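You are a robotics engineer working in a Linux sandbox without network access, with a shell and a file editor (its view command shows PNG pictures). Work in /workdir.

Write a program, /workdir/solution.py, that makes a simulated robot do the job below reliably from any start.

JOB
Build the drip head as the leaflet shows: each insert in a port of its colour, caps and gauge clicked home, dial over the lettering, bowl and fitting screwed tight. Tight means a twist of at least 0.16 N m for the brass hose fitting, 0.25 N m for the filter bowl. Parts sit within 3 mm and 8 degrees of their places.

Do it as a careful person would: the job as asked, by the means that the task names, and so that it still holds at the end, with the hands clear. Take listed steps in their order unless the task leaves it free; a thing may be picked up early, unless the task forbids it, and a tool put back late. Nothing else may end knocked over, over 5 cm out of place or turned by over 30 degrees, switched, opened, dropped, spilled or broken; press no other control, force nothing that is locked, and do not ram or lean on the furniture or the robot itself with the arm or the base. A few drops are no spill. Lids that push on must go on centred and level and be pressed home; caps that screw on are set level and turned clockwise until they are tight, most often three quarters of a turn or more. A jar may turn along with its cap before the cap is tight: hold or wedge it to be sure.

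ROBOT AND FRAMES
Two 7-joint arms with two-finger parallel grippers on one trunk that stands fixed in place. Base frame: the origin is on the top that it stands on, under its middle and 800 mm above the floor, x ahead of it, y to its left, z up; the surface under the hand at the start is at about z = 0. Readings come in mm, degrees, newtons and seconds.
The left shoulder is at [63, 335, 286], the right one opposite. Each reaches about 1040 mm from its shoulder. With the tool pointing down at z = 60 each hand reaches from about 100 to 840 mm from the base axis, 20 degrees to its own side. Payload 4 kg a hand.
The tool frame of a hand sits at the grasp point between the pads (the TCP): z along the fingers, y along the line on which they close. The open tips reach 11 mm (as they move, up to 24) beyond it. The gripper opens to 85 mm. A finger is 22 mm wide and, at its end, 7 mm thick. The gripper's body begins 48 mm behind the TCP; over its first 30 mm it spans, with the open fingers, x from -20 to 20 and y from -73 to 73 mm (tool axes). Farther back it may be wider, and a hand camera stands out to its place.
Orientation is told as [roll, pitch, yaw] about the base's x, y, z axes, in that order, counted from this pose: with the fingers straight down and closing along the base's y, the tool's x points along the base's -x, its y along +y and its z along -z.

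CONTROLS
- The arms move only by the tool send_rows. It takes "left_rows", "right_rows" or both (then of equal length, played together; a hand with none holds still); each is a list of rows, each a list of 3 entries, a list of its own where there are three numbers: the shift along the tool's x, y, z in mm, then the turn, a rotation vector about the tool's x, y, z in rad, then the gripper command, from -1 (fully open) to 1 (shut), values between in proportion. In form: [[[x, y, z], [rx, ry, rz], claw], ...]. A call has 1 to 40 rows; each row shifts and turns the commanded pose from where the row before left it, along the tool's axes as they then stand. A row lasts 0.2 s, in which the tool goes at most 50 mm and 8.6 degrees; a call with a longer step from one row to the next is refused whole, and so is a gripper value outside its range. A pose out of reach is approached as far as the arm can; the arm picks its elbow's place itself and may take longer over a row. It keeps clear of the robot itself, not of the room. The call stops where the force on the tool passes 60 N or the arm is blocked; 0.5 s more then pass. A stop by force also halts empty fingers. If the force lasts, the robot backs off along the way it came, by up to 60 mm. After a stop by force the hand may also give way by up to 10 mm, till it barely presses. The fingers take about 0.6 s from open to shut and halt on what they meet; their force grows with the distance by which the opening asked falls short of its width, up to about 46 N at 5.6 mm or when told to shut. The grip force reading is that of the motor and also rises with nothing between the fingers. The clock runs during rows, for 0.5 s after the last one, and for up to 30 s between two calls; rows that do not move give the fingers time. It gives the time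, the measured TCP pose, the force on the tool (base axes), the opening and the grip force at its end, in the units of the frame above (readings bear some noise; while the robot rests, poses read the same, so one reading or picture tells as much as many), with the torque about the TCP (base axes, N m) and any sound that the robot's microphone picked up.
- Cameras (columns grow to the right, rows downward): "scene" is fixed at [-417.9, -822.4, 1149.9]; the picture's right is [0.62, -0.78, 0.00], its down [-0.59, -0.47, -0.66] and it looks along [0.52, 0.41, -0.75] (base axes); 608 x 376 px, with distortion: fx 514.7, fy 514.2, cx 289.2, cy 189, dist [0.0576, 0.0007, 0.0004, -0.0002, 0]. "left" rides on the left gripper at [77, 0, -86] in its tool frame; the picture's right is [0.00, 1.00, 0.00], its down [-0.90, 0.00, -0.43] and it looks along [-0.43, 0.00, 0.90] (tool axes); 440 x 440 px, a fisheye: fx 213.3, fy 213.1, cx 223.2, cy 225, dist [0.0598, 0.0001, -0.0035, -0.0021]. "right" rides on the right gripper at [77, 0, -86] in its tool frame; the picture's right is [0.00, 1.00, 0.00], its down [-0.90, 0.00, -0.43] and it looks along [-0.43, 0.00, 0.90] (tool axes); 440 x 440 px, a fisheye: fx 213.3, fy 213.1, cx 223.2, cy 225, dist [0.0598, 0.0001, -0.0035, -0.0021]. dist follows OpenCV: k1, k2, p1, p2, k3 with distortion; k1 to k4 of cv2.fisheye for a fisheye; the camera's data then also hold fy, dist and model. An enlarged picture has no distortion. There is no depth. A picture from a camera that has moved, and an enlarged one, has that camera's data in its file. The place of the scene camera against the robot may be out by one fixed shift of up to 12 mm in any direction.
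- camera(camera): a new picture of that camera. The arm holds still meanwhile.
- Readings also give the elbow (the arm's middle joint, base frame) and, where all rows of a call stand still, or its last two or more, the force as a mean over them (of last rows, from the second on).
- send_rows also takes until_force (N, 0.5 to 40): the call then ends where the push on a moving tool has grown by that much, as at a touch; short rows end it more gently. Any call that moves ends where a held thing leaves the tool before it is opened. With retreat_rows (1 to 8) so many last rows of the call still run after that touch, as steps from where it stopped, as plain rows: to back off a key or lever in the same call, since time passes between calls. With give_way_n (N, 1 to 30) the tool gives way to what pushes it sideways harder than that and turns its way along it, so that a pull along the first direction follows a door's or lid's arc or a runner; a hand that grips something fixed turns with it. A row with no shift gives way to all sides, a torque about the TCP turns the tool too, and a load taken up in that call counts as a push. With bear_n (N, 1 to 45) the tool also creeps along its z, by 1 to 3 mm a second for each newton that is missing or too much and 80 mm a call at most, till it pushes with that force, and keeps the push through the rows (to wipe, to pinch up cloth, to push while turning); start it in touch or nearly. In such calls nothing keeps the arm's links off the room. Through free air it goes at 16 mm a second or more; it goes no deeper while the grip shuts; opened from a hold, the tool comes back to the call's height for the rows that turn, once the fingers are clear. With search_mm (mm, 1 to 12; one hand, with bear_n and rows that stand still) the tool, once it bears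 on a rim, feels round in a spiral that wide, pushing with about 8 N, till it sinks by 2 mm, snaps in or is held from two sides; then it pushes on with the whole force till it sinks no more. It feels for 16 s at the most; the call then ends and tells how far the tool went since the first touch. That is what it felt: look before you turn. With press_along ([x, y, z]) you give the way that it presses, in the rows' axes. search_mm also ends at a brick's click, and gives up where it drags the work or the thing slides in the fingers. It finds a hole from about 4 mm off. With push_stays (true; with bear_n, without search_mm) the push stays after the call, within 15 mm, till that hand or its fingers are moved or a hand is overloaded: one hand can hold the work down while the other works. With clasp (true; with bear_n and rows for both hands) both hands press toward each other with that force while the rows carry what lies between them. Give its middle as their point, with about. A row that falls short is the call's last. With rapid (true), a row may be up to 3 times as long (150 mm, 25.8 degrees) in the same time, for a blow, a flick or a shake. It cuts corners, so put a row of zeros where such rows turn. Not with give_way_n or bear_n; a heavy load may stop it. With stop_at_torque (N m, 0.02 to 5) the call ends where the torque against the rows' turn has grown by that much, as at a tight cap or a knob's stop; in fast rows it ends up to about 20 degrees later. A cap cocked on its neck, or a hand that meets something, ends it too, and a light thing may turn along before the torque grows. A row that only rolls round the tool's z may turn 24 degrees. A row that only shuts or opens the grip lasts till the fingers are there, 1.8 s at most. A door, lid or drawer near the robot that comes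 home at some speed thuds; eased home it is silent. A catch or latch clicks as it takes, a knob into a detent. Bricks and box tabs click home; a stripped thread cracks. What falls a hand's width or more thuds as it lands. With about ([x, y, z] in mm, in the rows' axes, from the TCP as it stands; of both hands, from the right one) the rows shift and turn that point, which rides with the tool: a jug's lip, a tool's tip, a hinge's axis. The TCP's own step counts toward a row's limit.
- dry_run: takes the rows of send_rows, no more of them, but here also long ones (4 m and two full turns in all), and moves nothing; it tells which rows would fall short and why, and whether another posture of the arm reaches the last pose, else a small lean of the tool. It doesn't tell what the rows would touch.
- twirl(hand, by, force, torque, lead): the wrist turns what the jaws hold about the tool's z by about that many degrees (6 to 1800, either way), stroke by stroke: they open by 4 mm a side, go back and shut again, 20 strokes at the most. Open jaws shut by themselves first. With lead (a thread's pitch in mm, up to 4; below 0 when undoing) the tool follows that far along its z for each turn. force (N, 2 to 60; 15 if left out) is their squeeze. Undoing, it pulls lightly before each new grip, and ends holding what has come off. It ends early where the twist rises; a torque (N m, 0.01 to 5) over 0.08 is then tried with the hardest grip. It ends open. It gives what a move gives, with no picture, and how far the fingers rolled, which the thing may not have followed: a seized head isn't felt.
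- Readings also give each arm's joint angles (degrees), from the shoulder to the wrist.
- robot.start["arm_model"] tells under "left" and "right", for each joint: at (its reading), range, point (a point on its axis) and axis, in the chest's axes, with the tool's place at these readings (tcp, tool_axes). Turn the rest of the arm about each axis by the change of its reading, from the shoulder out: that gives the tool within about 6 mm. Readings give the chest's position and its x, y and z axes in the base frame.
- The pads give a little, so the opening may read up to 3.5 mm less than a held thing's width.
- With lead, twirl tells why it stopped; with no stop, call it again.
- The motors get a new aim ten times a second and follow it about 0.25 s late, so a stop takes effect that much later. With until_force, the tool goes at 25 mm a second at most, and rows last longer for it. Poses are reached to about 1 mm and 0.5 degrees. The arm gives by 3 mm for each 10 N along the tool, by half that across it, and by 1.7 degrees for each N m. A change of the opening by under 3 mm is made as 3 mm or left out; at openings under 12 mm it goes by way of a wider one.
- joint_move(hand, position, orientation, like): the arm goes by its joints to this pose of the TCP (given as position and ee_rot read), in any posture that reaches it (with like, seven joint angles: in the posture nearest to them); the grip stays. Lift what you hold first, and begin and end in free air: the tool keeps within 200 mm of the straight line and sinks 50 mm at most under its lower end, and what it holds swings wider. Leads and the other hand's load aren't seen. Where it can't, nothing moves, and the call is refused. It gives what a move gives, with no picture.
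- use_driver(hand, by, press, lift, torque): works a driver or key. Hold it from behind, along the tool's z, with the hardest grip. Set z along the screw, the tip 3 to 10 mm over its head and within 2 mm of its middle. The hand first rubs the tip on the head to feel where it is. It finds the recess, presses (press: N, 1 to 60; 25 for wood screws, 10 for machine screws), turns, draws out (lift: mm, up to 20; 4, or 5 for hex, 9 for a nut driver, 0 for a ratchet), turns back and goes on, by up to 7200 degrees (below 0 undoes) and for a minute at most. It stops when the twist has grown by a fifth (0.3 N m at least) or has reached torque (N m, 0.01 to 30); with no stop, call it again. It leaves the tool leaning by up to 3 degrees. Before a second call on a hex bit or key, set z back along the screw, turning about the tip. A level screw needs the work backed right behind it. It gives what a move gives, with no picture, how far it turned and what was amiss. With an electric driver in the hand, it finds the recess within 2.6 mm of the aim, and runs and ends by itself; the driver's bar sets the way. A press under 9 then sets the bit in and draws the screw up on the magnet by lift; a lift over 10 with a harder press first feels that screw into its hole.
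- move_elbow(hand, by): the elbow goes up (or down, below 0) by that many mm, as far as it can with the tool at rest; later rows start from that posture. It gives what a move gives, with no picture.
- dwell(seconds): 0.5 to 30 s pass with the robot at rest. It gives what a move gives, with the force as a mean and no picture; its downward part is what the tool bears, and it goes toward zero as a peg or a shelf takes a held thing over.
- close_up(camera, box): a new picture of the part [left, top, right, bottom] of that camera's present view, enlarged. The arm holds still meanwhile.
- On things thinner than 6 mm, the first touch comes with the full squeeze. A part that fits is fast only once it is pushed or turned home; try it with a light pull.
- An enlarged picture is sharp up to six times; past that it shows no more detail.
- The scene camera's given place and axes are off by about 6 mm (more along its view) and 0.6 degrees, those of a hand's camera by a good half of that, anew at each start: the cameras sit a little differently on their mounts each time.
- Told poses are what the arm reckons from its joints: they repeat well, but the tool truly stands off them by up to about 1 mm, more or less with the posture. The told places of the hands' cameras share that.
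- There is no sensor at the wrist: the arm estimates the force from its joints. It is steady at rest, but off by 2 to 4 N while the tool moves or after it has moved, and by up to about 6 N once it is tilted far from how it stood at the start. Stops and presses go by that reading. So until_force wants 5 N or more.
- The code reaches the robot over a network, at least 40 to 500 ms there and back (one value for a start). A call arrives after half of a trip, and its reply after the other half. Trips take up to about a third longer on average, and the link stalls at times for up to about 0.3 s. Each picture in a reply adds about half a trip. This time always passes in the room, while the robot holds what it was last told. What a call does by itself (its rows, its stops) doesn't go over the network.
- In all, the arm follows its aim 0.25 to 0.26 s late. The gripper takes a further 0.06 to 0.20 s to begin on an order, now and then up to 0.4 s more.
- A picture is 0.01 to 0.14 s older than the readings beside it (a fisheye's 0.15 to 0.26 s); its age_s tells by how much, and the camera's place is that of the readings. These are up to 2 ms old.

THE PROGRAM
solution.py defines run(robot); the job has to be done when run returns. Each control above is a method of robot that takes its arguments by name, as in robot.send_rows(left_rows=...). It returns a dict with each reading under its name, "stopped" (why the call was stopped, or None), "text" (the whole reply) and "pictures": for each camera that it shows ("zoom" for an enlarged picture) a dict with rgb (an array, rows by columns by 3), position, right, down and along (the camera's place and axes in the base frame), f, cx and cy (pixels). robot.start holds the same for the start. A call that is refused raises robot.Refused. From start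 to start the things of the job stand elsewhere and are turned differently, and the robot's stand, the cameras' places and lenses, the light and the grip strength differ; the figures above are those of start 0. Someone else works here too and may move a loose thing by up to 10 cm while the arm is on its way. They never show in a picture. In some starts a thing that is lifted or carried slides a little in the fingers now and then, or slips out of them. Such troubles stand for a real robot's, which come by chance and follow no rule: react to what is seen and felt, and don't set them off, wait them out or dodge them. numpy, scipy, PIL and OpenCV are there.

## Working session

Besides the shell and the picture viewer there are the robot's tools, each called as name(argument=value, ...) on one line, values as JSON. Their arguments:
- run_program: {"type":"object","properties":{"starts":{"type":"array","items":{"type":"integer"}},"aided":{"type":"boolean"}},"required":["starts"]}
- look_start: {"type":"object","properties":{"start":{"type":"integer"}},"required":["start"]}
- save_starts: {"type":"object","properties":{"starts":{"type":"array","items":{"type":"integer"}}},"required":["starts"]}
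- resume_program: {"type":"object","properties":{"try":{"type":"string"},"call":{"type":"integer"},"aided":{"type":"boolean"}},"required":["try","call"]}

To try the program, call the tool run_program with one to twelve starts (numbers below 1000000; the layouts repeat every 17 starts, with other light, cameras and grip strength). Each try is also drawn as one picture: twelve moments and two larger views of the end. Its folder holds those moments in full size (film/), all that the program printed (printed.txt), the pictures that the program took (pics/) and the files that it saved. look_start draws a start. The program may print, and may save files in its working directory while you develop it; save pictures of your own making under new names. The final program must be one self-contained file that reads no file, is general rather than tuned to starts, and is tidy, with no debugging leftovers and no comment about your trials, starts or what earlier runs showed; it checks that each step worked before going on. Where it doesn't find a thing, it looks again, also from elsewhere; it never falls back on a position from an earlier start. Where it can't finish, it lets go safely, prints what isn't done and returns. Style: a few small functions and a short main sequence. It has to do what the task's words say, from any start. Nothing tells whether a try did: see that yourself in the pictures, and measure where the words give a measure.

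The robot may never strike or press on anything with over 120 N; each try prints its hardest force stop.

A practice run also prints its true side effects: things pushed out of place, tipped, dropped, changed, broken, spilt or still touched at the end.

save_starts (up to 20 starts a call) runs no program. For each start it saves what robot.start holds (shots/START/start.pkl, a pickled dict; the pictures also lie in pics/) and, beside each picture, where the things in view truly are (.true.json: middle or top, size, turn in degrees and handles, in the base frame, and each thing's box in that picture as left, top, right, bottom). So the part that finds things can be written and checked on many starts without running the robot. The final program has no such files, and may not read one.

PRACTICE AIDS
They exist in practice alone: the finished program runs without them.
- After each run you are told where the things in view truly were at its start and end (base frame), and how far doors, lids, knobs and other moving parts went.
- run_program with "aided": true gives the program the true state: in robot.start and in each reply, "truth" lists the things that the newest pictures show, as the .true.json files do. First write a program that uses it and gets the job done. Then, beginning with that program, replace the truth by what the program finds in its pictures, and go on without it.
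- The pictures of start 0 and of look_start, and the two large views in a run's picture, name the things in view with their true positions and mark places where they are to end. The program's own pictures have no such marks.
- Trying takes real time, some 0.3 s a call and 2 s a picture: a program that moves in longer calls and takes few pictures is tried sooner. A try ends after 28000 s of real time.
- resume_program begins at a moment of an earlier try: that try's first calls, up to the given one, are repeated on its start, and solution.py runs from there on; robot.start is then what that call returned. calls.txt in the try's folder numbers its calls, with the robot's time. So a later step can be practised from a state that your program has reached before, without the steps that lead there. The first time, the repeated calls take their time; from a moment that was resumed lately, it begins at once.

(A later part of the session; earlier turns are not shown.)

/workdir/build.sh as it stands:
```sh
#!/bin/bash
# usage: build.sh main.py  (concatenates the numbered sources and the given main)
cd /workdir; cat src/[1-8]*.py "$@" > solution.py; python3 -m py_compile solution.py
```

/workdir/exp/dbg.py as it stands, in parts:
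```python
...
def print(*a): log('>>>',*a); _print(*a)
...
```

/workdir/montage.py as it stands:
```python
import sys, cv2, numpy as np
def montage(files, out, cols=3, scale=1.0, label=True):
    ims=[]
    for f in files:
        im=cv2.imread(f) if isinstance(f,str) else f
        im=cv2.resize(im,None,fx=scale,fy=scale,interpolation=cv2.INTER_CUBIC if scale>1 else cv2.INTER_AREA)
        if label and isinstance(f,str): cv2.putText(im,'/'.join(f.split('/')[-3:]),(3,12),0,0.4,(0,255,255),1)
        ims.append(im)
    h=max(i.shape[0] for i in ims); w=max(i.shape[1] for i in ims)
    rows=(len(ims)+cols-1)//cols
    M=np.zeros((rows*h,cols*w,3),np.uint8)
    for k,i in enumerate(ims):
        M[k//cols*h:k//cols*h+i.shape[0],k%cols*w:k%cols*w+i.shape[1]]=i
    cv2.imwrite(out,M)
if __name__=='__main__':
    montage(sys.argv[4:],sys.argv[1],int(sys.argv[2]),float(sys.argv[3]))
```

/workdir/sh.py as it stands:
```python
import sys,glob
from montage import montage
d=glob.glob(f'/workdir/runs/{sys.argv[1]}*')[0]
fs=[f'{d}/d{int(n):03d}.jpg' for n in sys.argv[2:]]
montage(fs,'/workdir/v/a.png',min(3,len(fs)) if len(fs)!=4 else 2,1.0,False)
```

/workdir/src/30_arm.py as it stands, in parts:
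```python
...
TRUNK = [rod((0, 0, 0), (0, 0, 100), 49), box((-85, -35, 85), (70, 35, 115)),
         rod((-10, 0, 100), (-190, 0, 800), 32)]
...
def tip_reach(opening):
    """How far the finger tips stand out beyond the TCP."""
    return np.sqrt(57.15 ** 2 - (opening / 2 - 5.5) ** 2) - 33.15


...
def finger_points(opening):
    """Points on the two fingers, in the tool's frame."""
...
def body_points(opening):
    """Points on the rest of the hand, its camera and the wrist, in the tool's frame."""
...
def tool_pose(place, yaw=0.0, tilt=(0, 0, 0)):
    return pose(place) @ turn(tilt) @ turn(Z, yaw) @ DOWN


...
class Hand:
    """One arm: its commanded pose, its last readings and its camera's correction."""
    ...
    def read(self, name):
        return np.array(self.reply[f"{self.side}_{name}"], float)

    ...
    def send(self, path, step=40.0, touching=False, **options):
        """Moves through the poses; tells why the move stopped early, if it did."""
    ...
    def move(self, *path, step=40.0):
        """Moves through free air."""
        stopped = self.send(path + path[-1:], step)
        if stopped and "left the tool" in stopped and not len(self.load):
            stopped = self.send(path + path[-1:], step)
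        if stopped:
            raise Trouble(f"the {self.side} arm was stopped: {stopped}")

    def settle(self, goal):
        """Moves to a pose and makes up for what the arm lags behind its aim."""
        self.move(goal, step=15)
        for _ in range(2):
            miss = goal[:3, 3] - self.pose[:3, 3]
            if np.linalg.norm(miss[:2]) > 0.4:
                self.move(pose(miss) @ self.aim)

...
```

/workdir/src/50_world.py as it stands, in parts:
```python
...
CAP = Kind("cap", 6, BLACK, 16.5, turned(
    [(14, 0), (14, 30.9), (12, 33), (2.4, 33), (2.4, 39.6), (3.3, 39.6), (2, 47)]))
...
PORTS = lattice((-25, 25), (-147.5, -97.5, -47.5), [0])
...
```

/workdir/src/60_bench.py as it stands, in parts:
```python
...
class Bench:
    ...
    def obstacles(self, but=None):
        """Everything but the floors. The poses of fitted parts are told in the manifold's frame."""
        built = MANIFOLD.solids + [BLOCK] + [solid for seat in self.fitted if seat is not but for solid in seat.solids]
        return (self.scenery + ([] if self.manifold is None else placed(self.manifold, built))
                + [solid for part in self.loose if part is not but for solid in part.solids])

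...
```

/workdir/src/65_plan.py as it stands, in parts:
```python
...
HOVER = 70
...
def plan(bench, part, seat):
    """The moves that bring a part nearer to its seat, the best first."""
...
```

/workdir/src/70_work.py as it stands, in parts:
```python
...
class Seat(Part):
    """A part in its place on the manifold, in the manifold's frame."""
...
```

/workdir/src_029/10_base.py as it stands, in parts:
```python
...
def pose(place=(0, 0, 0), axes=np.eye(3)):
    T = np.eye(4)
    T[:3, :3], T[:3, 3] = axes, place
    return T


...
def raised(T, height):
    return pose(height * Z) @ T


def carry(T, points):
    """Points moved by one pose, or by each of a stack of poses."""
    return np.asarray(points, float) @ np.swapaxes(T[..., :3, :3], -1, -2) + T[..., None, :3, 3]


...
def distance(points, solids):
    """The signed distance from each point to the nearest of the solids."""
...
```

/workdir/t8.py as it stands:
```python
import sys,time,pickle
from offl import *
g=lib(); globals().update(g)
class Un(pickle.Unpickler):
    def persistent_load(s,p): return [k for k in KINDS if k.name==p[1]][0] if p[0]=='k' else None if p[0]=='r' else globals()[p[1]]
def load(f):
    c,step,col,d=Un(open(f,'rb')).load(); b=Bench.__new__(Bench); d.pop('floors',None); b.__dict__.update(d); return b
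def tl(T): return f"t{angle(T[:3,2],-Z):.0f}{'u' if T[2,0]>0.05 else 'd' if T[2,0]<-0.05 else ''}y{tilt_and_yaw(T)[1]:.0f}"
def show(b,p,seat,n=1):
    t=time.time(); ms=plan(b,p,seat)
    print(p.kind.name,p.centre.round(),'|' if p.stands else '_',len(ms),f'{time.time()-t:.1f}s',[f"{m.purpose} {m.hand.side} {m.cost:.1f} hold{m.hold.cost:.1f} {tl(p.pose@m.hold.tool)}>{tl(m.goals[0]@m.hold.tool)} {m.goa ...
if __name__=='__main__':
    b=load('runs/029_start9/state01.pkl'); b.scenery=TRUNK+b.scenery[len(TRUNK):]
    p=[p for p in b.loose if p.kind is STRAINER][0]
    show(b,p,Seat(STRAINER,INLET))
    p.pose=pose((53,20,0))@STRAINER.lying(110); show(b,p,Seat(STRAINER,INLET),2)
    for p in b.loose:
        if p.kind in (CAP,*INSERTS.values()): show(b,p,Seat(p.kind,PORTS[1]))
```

```bash
cd /workdir && python3 sh.py 033_start0 3 4 5 6 8 13 && grep -n "seated\|press" runs/033_start1/log.txt | head -2 | cut -c1-220
```

```text
26:[125 241s 305r]   seated True 1 [] err [ 0.8 -0.6  4.6] tilt 7 #3
36:[162 288s 373r]   press rightt8dy-45 72.9:2 69.7:4 66.6:8 62.3:10 57.2:11 54.7:15 50.4:18 54.4:34 54.3:43 54.2:49 54.1:55 [-1.7 -5.2 55.3] err [ 1.1  3.4 -2. ] tilt 3
```

View /workdir/v/a.png

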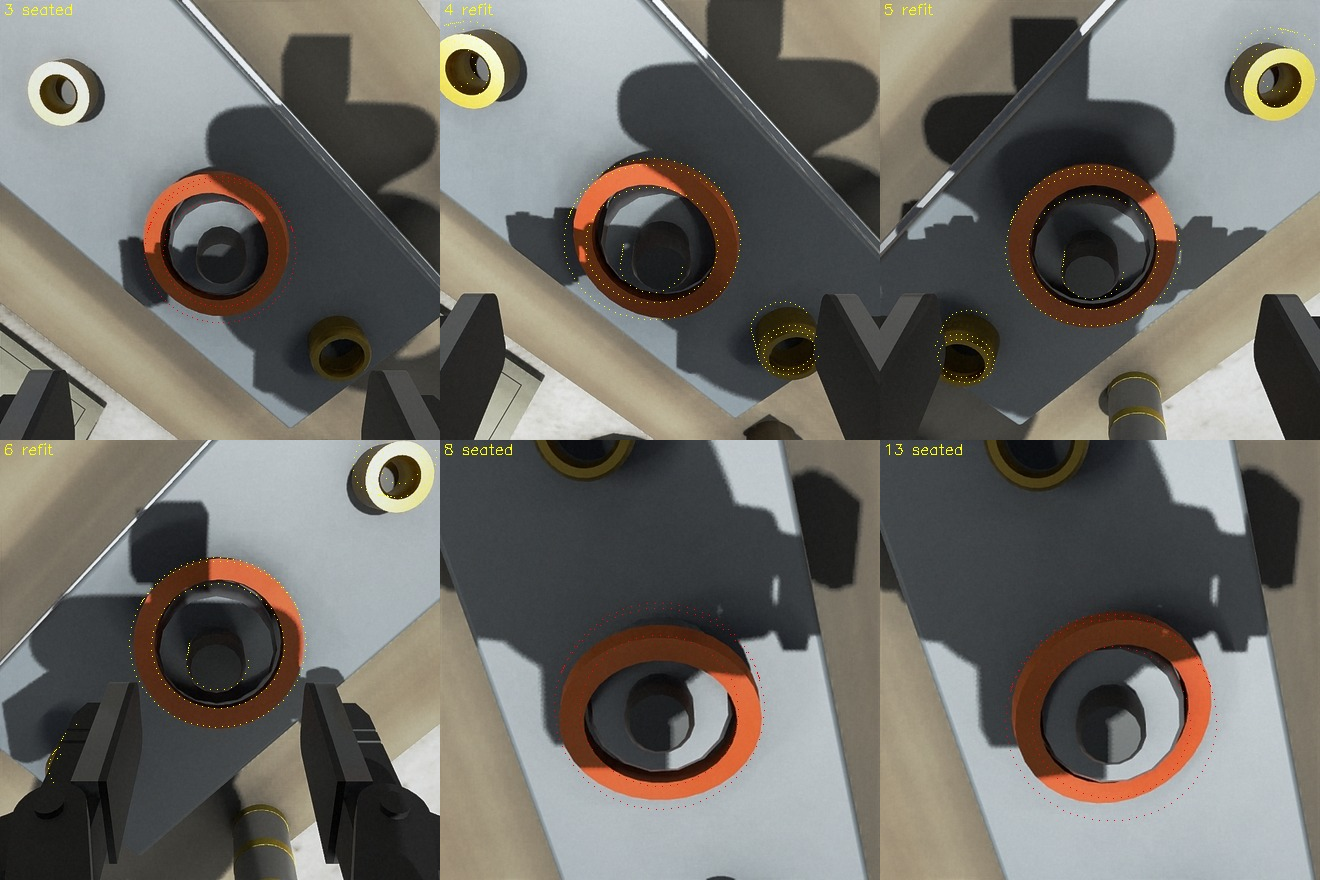

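```bash
cd /workdir && sed -n 133,141p runs/033_start0/calls.txt | tr '\n' ';'; cat > exp/seal.py <<'EOF'

np.set_printoptions(suppress=True, precision=1, linewidth=200)
def run(robot):
    robot.start['pictures'].setdefault('left',dict(position=[0,0,0],right=X,down=Y,along=Z))
    h=Hand(robot,'left'); h.asked=OPEN
    def T():
        t=[t for t in h.reply['truth'] if 'seal' in t['name']][0]; return t
    print(T()); c=np.array([298.1,-83.6,0])
    def line(): t=T(); return f"{h.pose[2,3]-tip_reach(h.asked):.1f} F{h.read('force')[2]:.0f} g{h.read('grasp_force'):.0f} o{h.read('opening'):.1f} {np.array(t['centre'])-c} t{t['tilt']} {t['size'][:2]}"
    tool=tool_pose(c+(78+tip_reach(OPEN))*Z,135)
    h.move(raised(tool,30)); h.settle(tool); out=[]
    for k in range(24):
        h.send([raised(h.aim,-STEP)],touching=True); out.append(line())
        if h.read('force')[2]>35: break
    h.send([raised(tool,10)],step=10); out.append(line())
    print('\n'.join(out))
EOF
echo "OPEN=42;STEP=2.5" > /tmp/c.py; ./build.sh /tmp/c.py exp/seal.py
```

```text
133 238.9 s send_rows;134 240.1 s send_rows;135 241.2 s send_rows;136 242.5 s send_rows;137 242.7 s dry_run;138 245.9 s send_rows;139 246.1 s close_up;140 247.8 s send_rows;141 248.8 s send_rows;
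```

resume_program(try="033_start0", call=136, aided=true)

```text
start 0: the program ran to its end; ended at 258 s after 15 calls; force stops 0; side effects: none; picture: runs/034_start0/film.png
truly, at the start (base frame, mm): red flow insert middle [249.0, -427.0, 27.0], turned -33.0 degrees; green flow insert middle [190.0, -524.0, 14.0], turned -43.0 degrees; blue flow insert middle [400.0, -368.0, 27.0], turned 155.0 degrees; blue flow insert middle [288.0, -469.0, 27.0], turned -151.0 degrees; red flow insert middle [213.0, -480.0, 27.0], turned 80.0 degrees; green flow insert middle [379.0, -540.0, 7.0], turned -179.0 degrees; inlet strainer middle [244.0, 93.0, 27.0], turned -161.0 degrees; orange seal middle [298.0, 145.0, 24.0], turned -90.0 degrees; filter screen middle [203.0, -18.0, 38.0], turned -13.0 degrees; barbed cap middle [108.0, -423.0, 14.0], turned 23.0 degrees; barbed cap middle [205.0, -243.0, 37.0], turned -90.0 degrees; barbed cap middle [256.0, -386.0, 27.0], turned -13.0 degrees; barbed cap middle [181.0, -563.0, 14.0], turned 58.0 degrees; barbed cap middle [165.0, -466.0, 15.0], turned -102.0 degrees; barbed cap middle [141.0, -515.0, 14.0], turned 8.0 degrees; brass hose fitting middle [167.0, 206.0, 17.0], turned -72.0 degrees
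truly, at the end (base frame, mm): red flow insert middle [249.0, -427.0, 27.0], turned -33.0 degrees; green flow insert middle [190.0, -524.0, 14.0], turned -43.0 degrees; blue flow insert middle [400.0, -368.0, 27.0], turned 155.0 degrees; blue flow insert middle [288.0, -469.0, 27.0], turned -151.0 degrees; red flow insert middle [213.0, -480.0, 27.0], turned 80.0 degrees; green flow insert middle [379.0, -540.0, 7.0], turned -179.0 degrees; inlet strainer middle [244.0, 93.0, 27.0], turned -161.0 degrees; orange seal middle [298.0, -83.0, 59.0], turned -55.0 degrees; filter screen middle [203.0, -18.0, 38.0], turned -13.0 degrees; barbed cap middle [108.0, -423.0, 14.0], turned 23.0 degrees; barbed cap middle [205.0, -243.0, 37.0], turned -90.0 degrees; barbed cap middle [256.0, -386.0, 27.0], turned -13.0 degrees; barbed cap middle [181.0, -563.0, 14.0], turned 58.0 degrees; barbed cap middle [165.0, -466.0, 15.0], turned -102.0 degrees; barbed cap middle [141.0, -515.0, 14.0], turned 8.0 degrees; brass hose fitting middle [167.0, 206.0, 17.0], turned -72.0 degrees
{'name': 'orange seal', 'centre': [299.0, -85.0, 66.0], 'size': [54.0, 54.0, 6.0], 'yaw': -56.0, 'tilt': 15, 'foot_top_z': [56.0, 76.0]}
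75.4 F2 g0 o42.4 [ 0.9 -1.4 66. ] t15 [54.0, 54.0]
73.1 F0 g0 o42.4 [ 0.9 -1.4 66. ] t15 [54.0, 54.0]
71.3 F3 g1 o42.8 [ 0.9 -1.4 66. ] t10 [54.0, 54.0]
70.6 F8 g2 o42.8 [ 0.9 -1.4 66. ] t11 [54.0, 54.0]
70.2 F10 g2 o42.8 [ 0.9 -1.4 65. ] t11 [54.0, 54.0]
68.1 F7 g0 o36.0 [ 0.9  0.6 61. ] t16 [54.0, 54.0]
66.6 F13 g2 o42.4 [ 0.9  0.6 61. ] t16 [54.0, 54.0]
66.4 F19 g4 o42.4 [ 0.9  0.6 61. ] t16 [54.0, 54.0]
66.3 F23 g5 o42.8 [ 0.9  0.6 61. ] t16 [54.0, 54.0]
66.1 F26 g5 o43.2 [-0.1  0.6 61. ] t15 [54.0, 54.0]
65.4 F30 g8 o43.6 [-0.1  0.6 61. ] t15 [54.0, 54.0]
65.0 F36 g11 o41.2 [-0.1  0.6 60. ] t13 [54.0, 54.0]
78.2 F0 g0 o41.6 [-0.1  0.6 59. ] t12 [54.0, 54.0]
```

```bash
cd /workdir && cat > exp/seal.py <<'EOF'

np.set_printoptions(suppress=True, precision=1, linewidth=200)
def run(robot):
    robot.start['pictures'].setdefault('left',dict(position=[0,0,0],right=X,down=Y,along=Z))
    h=Hand(robot,'left'); h.asked=OPEN
    def T():
        t=[t for t in h.reply['truth'] if 'seal' in t['name']][0]; return t
    c=np.array([298.1,-83.6,0])
    def line(): t=T(); return f"{h.pose[2,3]-tip_reach(h.asked):.1f} F{h.read('force')[2]:.0f} o{h.read('opening'):.0f} {(np.array(t['centre'])-c).round().astype(int)} t{t['tilt']}"
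    for k,z in enumerate(ZS):
        tool=tool_pose(c+(z+tip_reach(OPEN))*Z,135-90*(k%2)); out=[]
        h.move(raised(tool,80-z)); h.settle(raised(tool,min(76-z,9)))
        for k in range(8):
            short=h.pose[2,3]-tool[2,3]
            if short<0.7 or h.read('force')[2]>25: break
            h.send([raised(h.aim,-min(short+0.3,4))],touching=True,step=2); out.append(line())
        h.send([raised(tool,80-z)],step=10); out.append('up '+line())
        print(z,' | '.join(out))
EOF
echo "OPEN=44;ZS=[70,70,67,64,61,58,55,54]" > /tmp/c.py; ./build.sh /tmp/c.py exp/seal.py
```

```text
(no output)
```

resume_program(try="033_start0", call=136, aided=true)

```text
start 0: the program ran to its end; ended at 330 s after 64 calls; force stops 0; side effects: none; picture: runs/035_start0/film.png
truly, at the start (base frame, mm): red flow insert middle [249.0, -427.0, 27.0], turned -33.0 degrees; green flow insert middle [190.0, -524.0, 14.0], turned -43.0 degrees; blue flow insert middle [400.0, -368.0, 27.0], turned 155.0 degrees; blue flow insert middle [288.0, -469.0, 27.0], turned -151.0 degrees; red flow insert middle [213.0, -480.0, 27.0], turned 80.0 degrees; green flow insert middle [379.0, -540.0, 7.0], turned -179.0 degrees; inlet strainer middle [244.0, 93.0, 27.0], turned -161.0 degrees; orange seal middle [298.0, 145.0, 24.0], turned -90.0 degrees; filter screen middle [203.0, -18.0, 38.0], turned -13.0 degrees; barbed cap middle [108.0, -423.0, 14.0], turned 23.0 degrees; barbed cap middle [205.0, -243.0, 37.0], turned -90.0 degrees; barbed cap middle [256.0, -386.0, 27.0], turned -13.0 degrees; barbed cap middle [181.0, -563.0, 14.0], turned 58.0 degrees; barbed cap middle [165.0, -466.0, 15.0], turned -102.0 degrees; barbed cap middle [141.0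, -515.0, 14.0], turned 8.0 degrees; brass hose fitting middle [167.0, 206.0, 17.0], turned -72.0 degrees
truly, at the end (base frame, mm): red flow insert middle [249.0, -427.0, 27.0], turned -33.0 degrees; green flow insert middle [190.0, -524.0, 14.0], turned -43.0 degrees; blue flow insert middle [400.0, -368.0, 27.0], turned 155.0 degrees; blue flow insert middle [288.0, -469.0, 27.0], turned -151.0 degrees; red flow insert middle [213.0, -480.0, 27.0], turned 80.0 degrees; green flow insert middle [379.0, -540.0, 7.0], turned -179.0 degrees; inlet strainer middle [244.0, 93.0, 27.0], turned -161.0 degrees; orange seal middle [298.0, -83.0, 52.0], turned -55.0 degrees; filter screen middle [203.0, -18.0, 38.0], turned -13.0 degrees; barbed cap middle [108.0, -423.0, 14.0], turned 23.0 degrees; barbed cap middle [205.0, -243.0, 37.0], turned -90.0 degrees; barbed cap middle [256.0, -386.0, 27.0], turned -13.0 degrees; barbed cap middle [181.0, -563.0, 14.0], turned 58.0 degrees; barbed cap middle [165.0, -468.0, 15.0], turned -99.0 degrees; barbed cap middle [141.0, -515.0, 14.0], turned 8.0 degrees; brass hose fitting middle [167.0, 206.0, 17.0], turned -72.0 degrees
70 72.4 F1 o44 [ 1 -1 66] t14 | 71.3 F5 o45 [ 1 -2 66] t12 | 70.4 F8 o45 [ 2 -1 66] t10 | up 80.1 F0 o44 [ 2 -1 66] t10
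70 72.3 F3 o44 [ 2 -1 66] t10 | 69.8 F3 o44 [ 2 -1 66] t10 | up 80.1 F-0 o44 [ 2 -1 65] t15
67 72.2 F2 o44 [ 2 -1 65] t15 | 70.6 F5 o44 [ 2 -1 65] t15 | 69.9 F13 o45 [ 2 -1 65] t16 | 67.4 F8 o44 [ 1  0 62] t19 | up 80.5 F1 o43 [ 1  0 62] t20
64 72.6 F8 o44 [ 1  0 62] t20 | 71.6 F14 o44 [ 1  0 61] t19 | 64.9 F11 o44 [ 1  0 62] t2 | 64.1 F12 o44 [ 1  0 61] t1 | up 80.9 F-0 o43 [ 1  0 61] t1
61 66.6 F1 o43 [ 1  0 61] t1 | 64.7 F6 o43 [ 0  0 61] t2 | 62.9 F9 o43 [ 0  1 59] t4 | 60.9 F9 o43 [ 0  1 57] t3 | up 81.1 F1 o43 [ 0  1 57] t3
58 64.2 F1 o43 [ 0  1 57] t3 | 61.4 F4 o43 [ 0  1 57] t3 | 59.8 F8 o44 [ 0  0 56] t0 | 57.9 F8 o44 [ 0  1 55] t0 | up 81.5 F0 o43 [ 0  1 55] t0
55 60.4 F1 o43 [ 0  1 55] t0 | 57.9 F4 o43 [ 0  1 55] t0 | 56.3 F9 o43 [ 0  1 53] t1 | 55.9 F9 o43 [ 0  1 52] t0 | 55.4 F12 o43 [ 0  1 52] t0 | up 81.6 F-1 o43 [ 0  1 52] t0
54 60.9 F1 o43 [ 0  1 52] t0 | 57.0 F1 o43 [ 0  1 52] t0 | 55.4 F6 o43 [ 0  1 52] t0 | 55.2 F10 o44 [ 0  1 52] t0 | 55.2 F12 o44 [ 0  1 52] t0 | 55.2 F14 o44 [ 0  1 52] t0 | 55.1 F18 o44 [ 0  1 52] t0 | 55.1 F20 o44 [ 0  1 52] t0 | up 82.2 F-0 o43 [ 0  1 52] t0
```

```bash
cd /workdir && sed -n '141,148p;182,303p' runs/033_start0/log.txt | grep -v "refit True\|seated False\|over cap" | sed -E 's/ [0-9]+s [0-9]+r\]/]/; s/  +/ /g; s/side \[[^]]*\] //; s/ \(right hand\)//' | cut -c1-170
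```

```text
[448] red insert [ 212.7 -478.6 27. ] seat right cost 3.4 (#0, dry 0) t30dy-150 > t30dy-165 w14 r7
[449] inspect 0.82 moved 1.8 err [ 1.1 0.4 -0. ] tilt 0 #48
[452] feel False went 46.3/45 F [0.7 0.5 0.3]
[456] ! thud stopped in row 6: the held thing left the tool; the commanded pose is now the measured one
[456] >>> Trying again: the right arm was stopped: stopped in row 6: the held thing left the tool; the commanded pose is now the measured one.
[471] seated True 4 [39.] err [ 24.6 170.3 36. ] tilt 0 #50
[471] DONE 7 red insert
[572] cap [ 177.8 -567.8 14. ] lay right cost 12.6 (#0, dry 0) t10dy58 > t10dy120 w28 r7
[573] inspect 0.76 moved 0.5 err [0.7 0.9 0. ] tilt 90 #67
[577] feel False went 46.0/45 F [-0.4 -0.8 1.3]
[582] held 0.66 slid [-0. -0.5 0.5] rot [ 0.2 -0.2 -0.1] op 27.6 err [ 0.3 1.3 -0.4] tilt 90 #68
[585] feel True went 7.7/16 F [-0.2 -1.5 0.5]
[592] cap [ 307.6 -458.7 27. ] seat left cost 4.8 (#0, dry 0) t50uy120 > t40dy-105 w28 r7
[593] inspect 0.12 moved -1.0 err [ 7. -8.1 0. ] tilt 90 #69
[593] >>> Trying again: the cap is not where it was seen.
[597] unwind left None
[621] found cap [ 309.8 -457.4 27. ] _ 0.44 err [0.3 1.6 0. ] tilt 90
[656] cap [ 101.5 -423.9 13.9] seat left cost 7.2 (#9, dry 31) t50uy23 > t40dy-105 w28 r7
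[657] inspect 0.61 moved 2.1 err [ 0.2 -0.1 -0. ] tilt 90 #76
[659] feel False went 45.6/45 F [ 0.2 -0.2 3.8]
[664] held 0.68 slid [-0.4 0.4 -0.6] rot [-0.3 -0.7 0.1] op 27.6 err [ 0.8 -1. 0.1] tilt 2 #77
[666] feel True went 29.9/36 F [-0.9 -0.9 3.1]
[669] seated True 1 [65.] err [ 0.3 -1.4 -0.5] tilt 0 #79
[678] ! snap None
[679] press leftt9dy-106 83.4:2 83.0:8 82.7:13 81.5:20 [-2.9 5.3 19.5] err [-0.2 -0.3 -0.5] tilt 0
[679] DONE 12 cap
[681] cap [ 204.7 -241.4 29.5] seat left cost 1.7 (#0, dry 0) t0y-180 > t0y90 w28 r7
[682] inspect 0.72 moved 2.5 err [ 0.3 -0.7 -0.5] tilt 0 #81
[685] feel False went 45.1/45 F [-1.1 -2.5 2.6]
[690] held 0.65 slid [ 0.1 -0.3 0.8] rot [ 0.1 0.3 -0. ] op 28.0 err [ 0.5 0.6 -0.5] tilt 0 #82
[694] feel True went 31.5/36 F [-0.5 -2.1 1.6]
[697] seated True 1 [62.] err [-0.3 0.2 -0.5] tilt 0 #84
[708] ! snap None
[709] press leftt0y89 83.8:3 83.5:10 83.3:17 83.2:22 82.0:29 [-3. 5.5 29.4] err [-0.2 0. -0.5] tilt 0
[709] DONE 13 cap
[713] cap [ 257. -377.5 27. ] seat right cost 5.1 (#0, dry 0) t51uy-96 > t40dy-166 w28 r7
[714] inspect 0.67 moved 1.9 err [0.3 0.2 0. ] tilt 90 #86
[718] feel False went 45.4/45 F [ 0.1 -0.6 0.6]
[722] ! thud stopped in row 6: the held thing left the tool; the commanded pose is now the measured one
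[722] >>> Trying again: the right arm was stopped: stopped in row 6: the held thing left the tool; the commanded pose is now the measured one.
[756] found cap [ 229.7 -479.8 26.9] _ 0.49 err [-2.1 0. -0.1] tilt 89
[761] cap [ 133.7 -514.2 14. ] lay right cost 13.4 (#0, dry 0) t15y8 > t15y90 w28 r7
[762] inspect 0.70 moved 1.2 err [-0.1 0.7 0.1] tilt 90 #93
[766] feel False went 44.8/45 F [ 1.1 -1.3 0.8]
[771] held 0.64 slid [-0.2 0.1 -0.4] rot [-0.1 -0.1 0. ] op 26.8 err [ 0.3 0.9 -0.4] tilt 90 #94
[775] feel True went 7.8/16 F [ 0.1 -1.1 1.3]
[779] cap [158.4 -98.6 14. ] seat right cost 6.1 (#1, dry 0) t52uy97 > t40dy-136 w28 r7
[780] inspect 0.70 moved 4.3 err [ 0.3 0.9 -0. ] tilt 90 #95
[782] cap [154.3 -98.1 13.9] seat right cost 4.4 (#0, dry 0) t50dy-90 > t40uy104 w28 r7
[783] inspect 0.80 moved 70.1 err [ 0.4 -16.3 -0.3] tilt 90 #96
[787] cap [ 154.4 -101.3 13.7] stand left cost 15.4 (#0, dry 0) t33dy86 > t60uy60 w28 r7
[788] inspect 0.71 moved 69.2 err [ 0.6 -0.4 -0.1] tilt 90 #97
[792] cap [155. -99.4 13.8] seat right cost 5.0 (#0, dry 0) t49dy-87 > t40uy104 w28 r7
[793] inspect 0.79 moved 69.1 err [ 0.7 -16.3 -0.4] tilt 90 #98
[793] >>> Trying again: the cap does not keep its place.
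[824] found cap [154.6 -99.5 13.9] _ 0.52 err [ 0.7 -0.5 -0.1] tilt 90
[829] cap [ 158.4 -462.6 14. ] stand right cost 11.3 (#5, dry 0) t33dy159 > t60uy-105 w28 r7
[830] inspect 0.56 moved 3.4 err [-0.6 1. -0.9] tilt 88 #105
[832] cap [ 157.7 -465.2 14. ] seat right cost 6.3 (#0, dry 0) t50dy158 > t40uy104 w28 r7
[833] inspect 0.59 moved 9.3 err [-1.3 5.2 -0.9] tilt 88 #106
[835] cap [ 156.8 -462.3 14. ] seat right cost 6.3 (#0, dry 0) t50uy-12 > t40dy-166 w28 r7
[836] inspect 0.66 moved 9.4 err [ 0.4 1.2 -0.8] tilt 88 #107
[838] cap [ 158.7 -465. 14. ] seat right cost 6.2 (#0, dry 0) t50dy158 > t40uy104 w28 r7
[839] inspect 0.56 moved 8.8 err [-1. 4.9 -0.8] tilt 88 #108
[839] >>> Trying again: the cap does not keep its place.
[872] found cap [ 158.3 -465. 14. ] _ 0.52 err [ 0.1 1.2 -0.9] tilt 88
[876] cap [ 229.7 -479.8 26.9] seat left cost 4.0 (#0, dry 0) t50uy105 > t40dy-31 w28 r7
[877] inspect 0.61 moved 3.9 err [ 1. -1.3 -0.1] tilt 89 #115
[879] cap [ 232.9 -481. 26.9] seat left cost 3.9 (#0, dry 0) t50uy106 > t40dy-31 w28 r7
[880] inspect 0.62 moved 0.6 err [ 0.5 -1.2 -0.1] tilt 89 #116
[884] feel False went 45.2/45 F [-0.7 -1.6 1.9]
[889] held 0.57 slid [-0.5 -0.3 -1.5] rot [ 0.1 -0.5 0.1] op 27.6 err [-1.3 0. 0.9] tilt 1 #117
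[891] feel True went 17.1/36 F [-0.6 -2.1 2. ]
[893] held 0.64 slid [-0.5 -0.1 0.9] rot [ 0.1 -0.2 -0.1] op 27.6 err [-0.1 -0.8 -0. ] tilt 1 #119
[896] feel True went 30.1/36 F [-0.9 -2.4 1.4]
[899] seated True 1 [66.] err [ 0.4 0.2 -0.4] tilt 0 #121
[908] ! snap None
[909] press leftt9dy-30 83.4:5 83.0:11 82.5:19 81.5:26 [-3.2 4.5 25.8] err [ 1.4 -0.3 -0.4] tilt 0
[909] DONE 14 cap
[912] unwind left None
[914] cap [ 158.3 -465. 14. ] seat right cost 5.9 (#0, dry 0) t51dy158 > t40uy-46 w28 r7
[915] inspect 0.40 moved -1.0 err [-2.1 1.3 -0.7] tilt 88 #123
[915] >>> Trying again: the cap is not where it was seen.
[941] found cap [ 158.5 -465.1 14. ] _ 0.43 err [ 0.3 1.2 -0.9] tilt 88
[944] cap [154.6 -99.5 13.9] seat right cost 4.4 (#0, dry 0) t50dy-90 > t40uy-45 w28 r7
[945] inspect 0.71 moved 1.3 err [ 0.3 0.3 -0.3] tilt 90 #130
[947] feel True went 40.7/45 F [0.6 0. 1.2]
[949] >>> Trying again: the fingers did not close on the cap.
[979] found cap [154.7 -99.6 14. ] _ 0.46 err [ 0.7 -0.6 -0. ] tilt 90
[985] cap [ 309.8 -457.4 27. ] seat left cost 4.8 (#0, dry 0) t50uy120 > t40dy-120 w28 r7
[986] inspect 0.66 moved 10.0 err [ 0.7 -0.9 0. ] tilt 90 #137
[990] unwind left None
[993] cap [ 319.3 -459.9 27. ] seat left cost 4.6 (#0, dry 1) t50uy121 > t40dy-120 w28 r7
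[994] inspect 0.69 moved 0.2 err [ 0.6 -0.7 0. ] tilt 90 #138
[998] feel False went 45.1/45 F [-1.1 -0.9 1.4]
[1005] held 0.56 slid [-0.4 0.3 -2. ] rot [-0.1 -0.3 -0.1] op 27.6 err [0.7 1.3 0.2] tilt 0 #139
[1007] feel True went 18.4/36 F [-0.6 -1.3 1.3]
[1009] held 0.61 slid [-0.5 0.4 1.2] rot [-0.1 -0.2 -0.1] op 27.6 err [ 1.2 -0.1 0.3] tilt 1 #141
[1012] feel True went 30.6/36 F [-2.6 -1.6 4.1]
[1015] seated True 1 [71.] err [ 0.2 -0.6 -0.4] tilt 0 #143
[1024] ! snap None
[1025] press leftt8dy-106 83.4:4 83.0:10 82.8:16 81.7:22 [-3.3 4.8 22.5] err [-0.2 -0.3 -0.4] tilt 0
[1025] DONE 15 cap
```

```bash
cd /workdir && python3 sh.py 033_start0 50 69 96 106 107 130 && grep "seated True" runs/033_start[01]/log.txt | sed -E 's/.*seated True ([0-9]) \[([^]]*)\].*/\1:\2/' | tr '\n' ' '
```

```text
1: 4: 4: 4: 1:84. 1:64. 1:82. 1:85. 1:74. 4:39. 1:69. 1:77. 1:73. 1:70. 1:65. 1:62. 1:66. 1:71. 1: 1:82. 1:66. 1:69. 1:74. 1:73. 1:75. 1:73. 1:59. 1:69. 1:73. 1:66. 1:65. 1:60. 1:71. 
```

View /workdir/v/a.png

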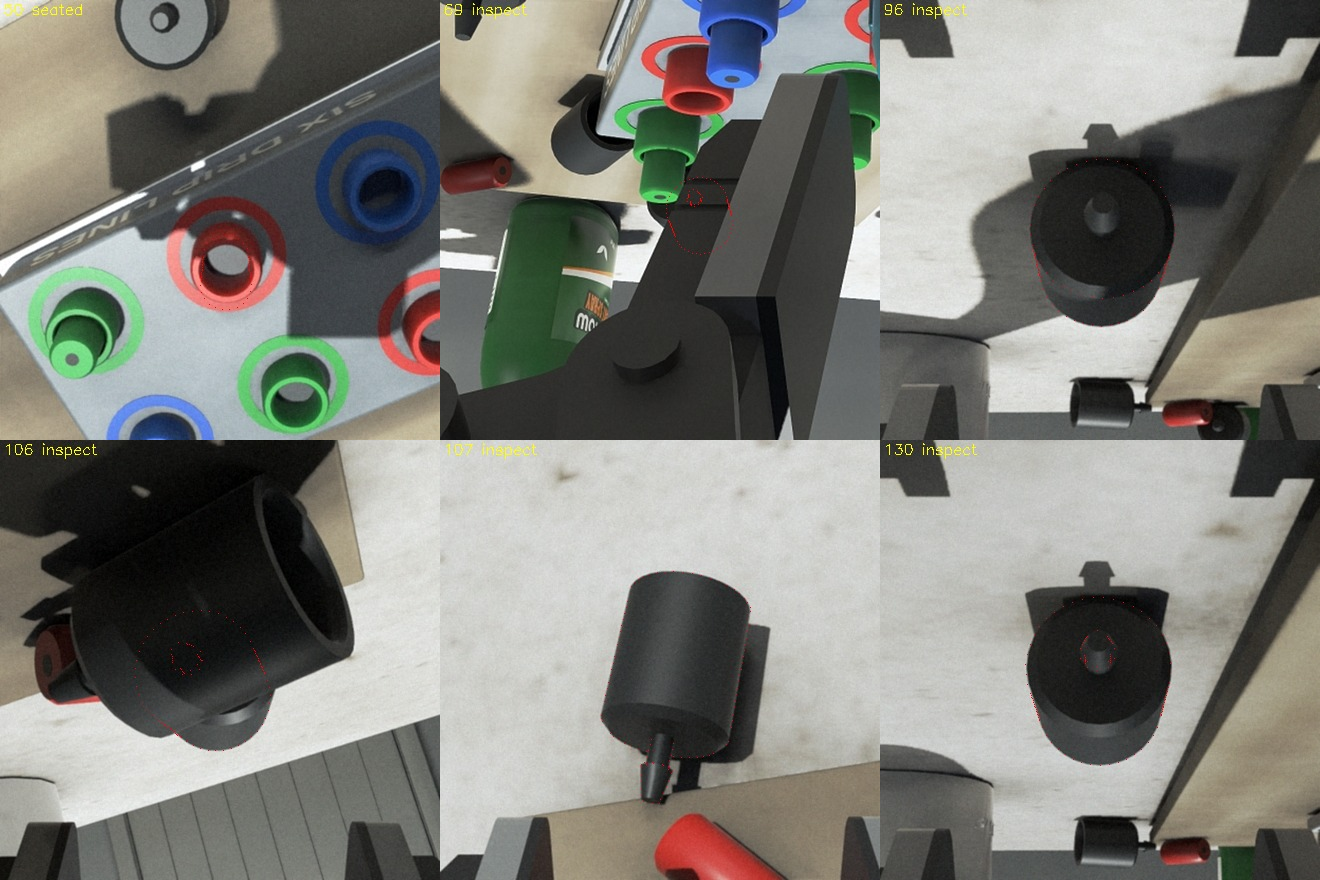

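```bash
cd /workdir && sed -n '308,396p' runs/033_start0/log.txt | grep -v "refit True\|seated False\|over cap\|unwind\|found cap\|>>>" | sed -E 's/ [0-9]+s [0-9]+r\]/]/; s/  +/ /g; s/side \[[^]]*\] //; s/ \(right hand\)//; s/ w28 r7//; s/cost //' | cut -c1-230 | head -40; echo; sed -n '/DONE 11/,$p' runs/033_start1/log.txt | grep -v "refit True\|seated \|over cap\|snap" | sed -E 's/ [0-9]+s [0-9]+r\]/]/; s/  +/ /g; s/side \[[^]]*\] //; s/ w28 r7//' | cut -c1-400 | tail -22
```

```text
[1062] cap [ 158.5 -465.1 14. ] seat right 6.5 (#0, dry 0) t51dy159 > t40uy60
[1063] inspect 0.40 moved -1.0 err [-0.8 1.3 -0.8] tilt 88 #151
[1090] cap [154.6 -99.6 13.9] seat right 7.3 (#1, dry 0) t50uy89 > t40dy-120
[1091] inspect 0.61 moved 1.6 err [ 0.1 0.7 -0.1] tilt 90 #158
[1095] feel True went 40.3/45 F [-0.9 -0.7 3.5]
[1131] cap [ 158.3 -465.1 14. ] seat right 6.5 (#0, dry 0) t51dy158 > t40uy60
[1132] inspect 0.45 moved 5.6 err [-4.7 2.2 -0.7] tilt 88 #165
[1134] cap [ 153.5 -464.2 14. ] seat right 5.8 (#0, dry 0) t49dy159 > t40uy60
[1135] inspect 0.49 moved 3.9 err [-1.2 1.6 -0.6] tilt 88 #166
[1137] feel True went 28.7/45 F [0.4 0. 0.4]
[1166] cap [154.5 -99.6 13.9] seat right 9.2 (#0, dry 0) t50dy-90 > t40uy60
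[1167] inspect 0.71 moved 1.3 err [ 0.6 0.5 -0.3] tilt 90 #173
[1171] feel True went 39.4/45 F [ 0.1 -1.4 3. ]
[1209] cap [154.6 -99.5 14. ] stand left 10.7 (#0, dry 0) t33dy-86 > t60uy60
[1210] inspect 0.79 moved 69.9 err [ 0.4 -17.5 -0. ] tilt 90 #180
[1212] cap [ 154.4 -102.5 14. ] lay left 10.8 (#0, dry 0) t0y89 > t0y150
[1213] inspect 0.73 moved 70.1 err [ 0.8 -0.6 -0.1] tilt 90 #181
[1215] cap [154.7 -99.6 13.8] stand left 10.4 (#0, dry 0) t29dy-90 > t60uy60
[1216] inspect 0.79 moved 70.6 err [ 0.6 -18.2 -0.1] tilt 90 #182
[1218] cap [ 154.7 -103.2 13.9] lay left 10.8 (#0, dry 0) t0y89 > t0y150
[1219] inspect 0.73 moved 70.7 err [ 0.8 -0.6 -0. ] tilt 90 #183
[1251] noway 0 0 left hand would fall short: row 7, 8, 9, 10, 11 (row 7: joint 7 at its end (1 is at the shoulder); short by 2.0 mm and 13.0 degrees; another posture of the arm reaches the last pose)
[1284] cap [154.7 -99.7 14. ] stand left 11.0 (#0, dry 0) t33dy-86 > t60uy60
[1285] inspect 0.71 moved 0.9 err [ 0.4 -1.4 -0. ] tilt 90 #196
[1289] feel True went 38.9/45 F [ 0.2 -0.6 2.7]
[1327] cap [154.7 -99.7 14. ] seat right 11.3 (#0, dry 0) t50uy90 > t40dy-120
[1328] inspect 0.68 moved 1.8 err [ 0.3 0.8 -0.1] tilt 90 #203
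[1330] feel True went 39.7/45 F [ 0.6 -1. 1.6]
[1366] cap [154.7 -99.7 14. ] lay left 11.7 (#0, dry 0) t0y90 > t0y90
[1367] inspect 0.70 moved 0.7 err [ 0.8 -0.7 0.1] tilt 90 #210
[1371] feel False went 42.7/45 F [-0.7 1. 8.5]
[1376] held 0.67 slid [-0. -0.4 -0.7] rot [0.2 0.2 0.2] op 27.2 err [ 0.4 0. -0.1] tilt 90 #211
[1380] feel True went 8.3/16 F [-0.1 0.7 1.7]
[1386] cap [ 157.5 -113.4 14. ] seat right 13.2 (#0, dry 0) t50dy-90 > t40uy60
[1387] inspect 0.77 moved 68.7 err [ 0.4 -15.7 -0.4] tilt 90 #212
[1391] cap [ 158.4 -114.7 13.6] stand left 15.9 (#0, dry 0) t33dy86 > t60uy90
[1392] inspect 0.73 moved 69.5 err [ 0.8 0.2 -0.1] tilt 90 #213
[1397] cap [ 159.2 -112.8 13.7] seat right 14.1 (#1, dry 0) t50uy100 > t40dy-90
[1398] inspect 0.62 moved 2.7 err [-0.1 0.9 -0.2] tilt 90 #214
[1400] feel True went 28.5/45 F [ 0.6 -0.4 2.6]

[553] DONE 14 cap
[558] cap [ 204.2 -365.7 27. ] seat right cost 4.4 (#0, dry 0) t50dy-139 > t40uy-45
[559] inspect 0.78 moved 70.8 err [-13.6 -12.2 0.1] tilt 90 #77
[561] cap [ 203.7 -369.5 27.1] seat right cost 5.6 (#0, dry 0) t61uy-147 > t30dy120
[562] inspect 0.78 moved 70.4 err [-1. -0.4 0.3] tilt 90 #78
[564] cap [ 205.8 -367. 27.2] seat right cost 4.0 (#0, dry 0) t50dy-138 > t40uy-45
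[565] inspect 0.68 moved 2.5 err [-2.4 -2.2 0.2] tilt 90 #79
[568] feel False went 44.6/45 F [ 3.1 -2. 1.9]
[573] held 0.57 slid [-0.2 -0.3 3. ] rot [ 0.1 -0.5 -0.1] op 27.3 err [-1.8 0.8 -5.2] tilt 1 #80
[577] feel False went 35.8/36 F [-0.4 0.9 1.9]
[589] press rightt8uy-44 82.9:0 81.9:12 81.0:22 [-2.3 -3.1 21.8] err [ 0. -1. -0.5] tilt 0
[589] DONE 15 cap
[591] cap [ 341.6 -347.1 27. ] stand right cost 9.5 (#0, dry 0) t40uy101 > t50dy105
[592] inspect 0.54 moved 3.5 err [-0.4 -2.1 -0.1] tilt 90 #84
[594] cap [ 345. -346.9 27. ] stand right cost 9.5 (#0, dry 0) t40uy101 > t50dy105
[595] inspect 0.58 moved 0.3 err [-0.1 -2.1 -0.1] tilt 90 #85
[599] feel False went 45.3/45 F [ 2. -1. 1.]
[604] held 0.67 slid [ 0. 0.5 -1.1] rot [-0.2 -0.1 -0.1] op 27.3 err [-0.5 -0.9 -0.7] tilt 0 #86
[606] feel True went 7.1/16 F [ 1.1 -1.4 2.6]
[608] noway 820 0 left hand would fall short: row 1, 2, 3, 4, 9, 10, 11, 12 (row 1: joint 4 at its end (1 is at the shoulder); short by 99.0 mm and 0.0 degrees; another posture of the arm reaches the last pose)
[608] >>> Trying again: neither hand gets at the cap.
[608] end
```

```bash
cd /workdir && ls runs/033_start1/pics | tail -3; ls runs/033_start0/pics | sed -n '100,102p'; cat runs/033_start1/pics/$(ls runs/033_start1/pics | grep json | tail -1) | head -c 600; cat > t15.py <<'EOF'
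from t8 import *
np.set_printoptions(suppress=True, precision=1, linewidth=200)
b=load('runs/033_start1/state15.pkl'); h=b.hands[1]
p=min(b.loose,key=lambda p:np.linalg.norm(p.centre-(341,-347,27)))
m=plan(b,p,Seat(CAP,PORTS[4]))[0]; print(m.purpose,m.hand.side,tl(m.goals[0]@m.hold.tool),m.goals[0][:3,3])
h.aim=m.goals[0]@m.hold.tool@pose(-HOVER*Z); h.asked=42; print(h.aim)
pts=np.vstack([finger_points(42),body_points(42)])
for dz in (0,20,50,100,150,200):
    print(dz,[(i,round(float(distance(carry(raised(h.aim,dz),pts),[s]).min()))) for i,s in enumerate(b.obstacles()) if distance(carry(raised(h.aim,dz),pts),[s]).min()<15])
print(len(TRUNK),len(b.scenery))
EOF
python3 t15.py
```

```text
646_zoom.png
655_zoom.json
655_zoom.png
1078_zoom.png
1082_zoom.json
1082_zoom.png
{"position": [391.8, -499.9, 63.9], "right": [-0.9653, -0.2611, -0.0028], "down": [-0.0679, 0.2409, 0.9682], "along": [-0.2521, 0.9348, -0.2503], "f": 720.0, "cx": 198.9, "cy": -17.2, "age_s": 0.192}stand right t50dy105 [ 358.5 -375.9   13. ]
[[   0.2   -1.    -0.2  375.7]
 [  -0.6   -0.3    0.7 -439.8]
 [  -0.8   -0.    -0.6   83.1]
 [   0.     0.     0.     1. ]]
0 []
20 []
50 [(14, 10)]
100 [(14, -16), (16, 4)]
150 [(14, -13), (16, 14)]
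200 [(14, 15)]
7 21
```

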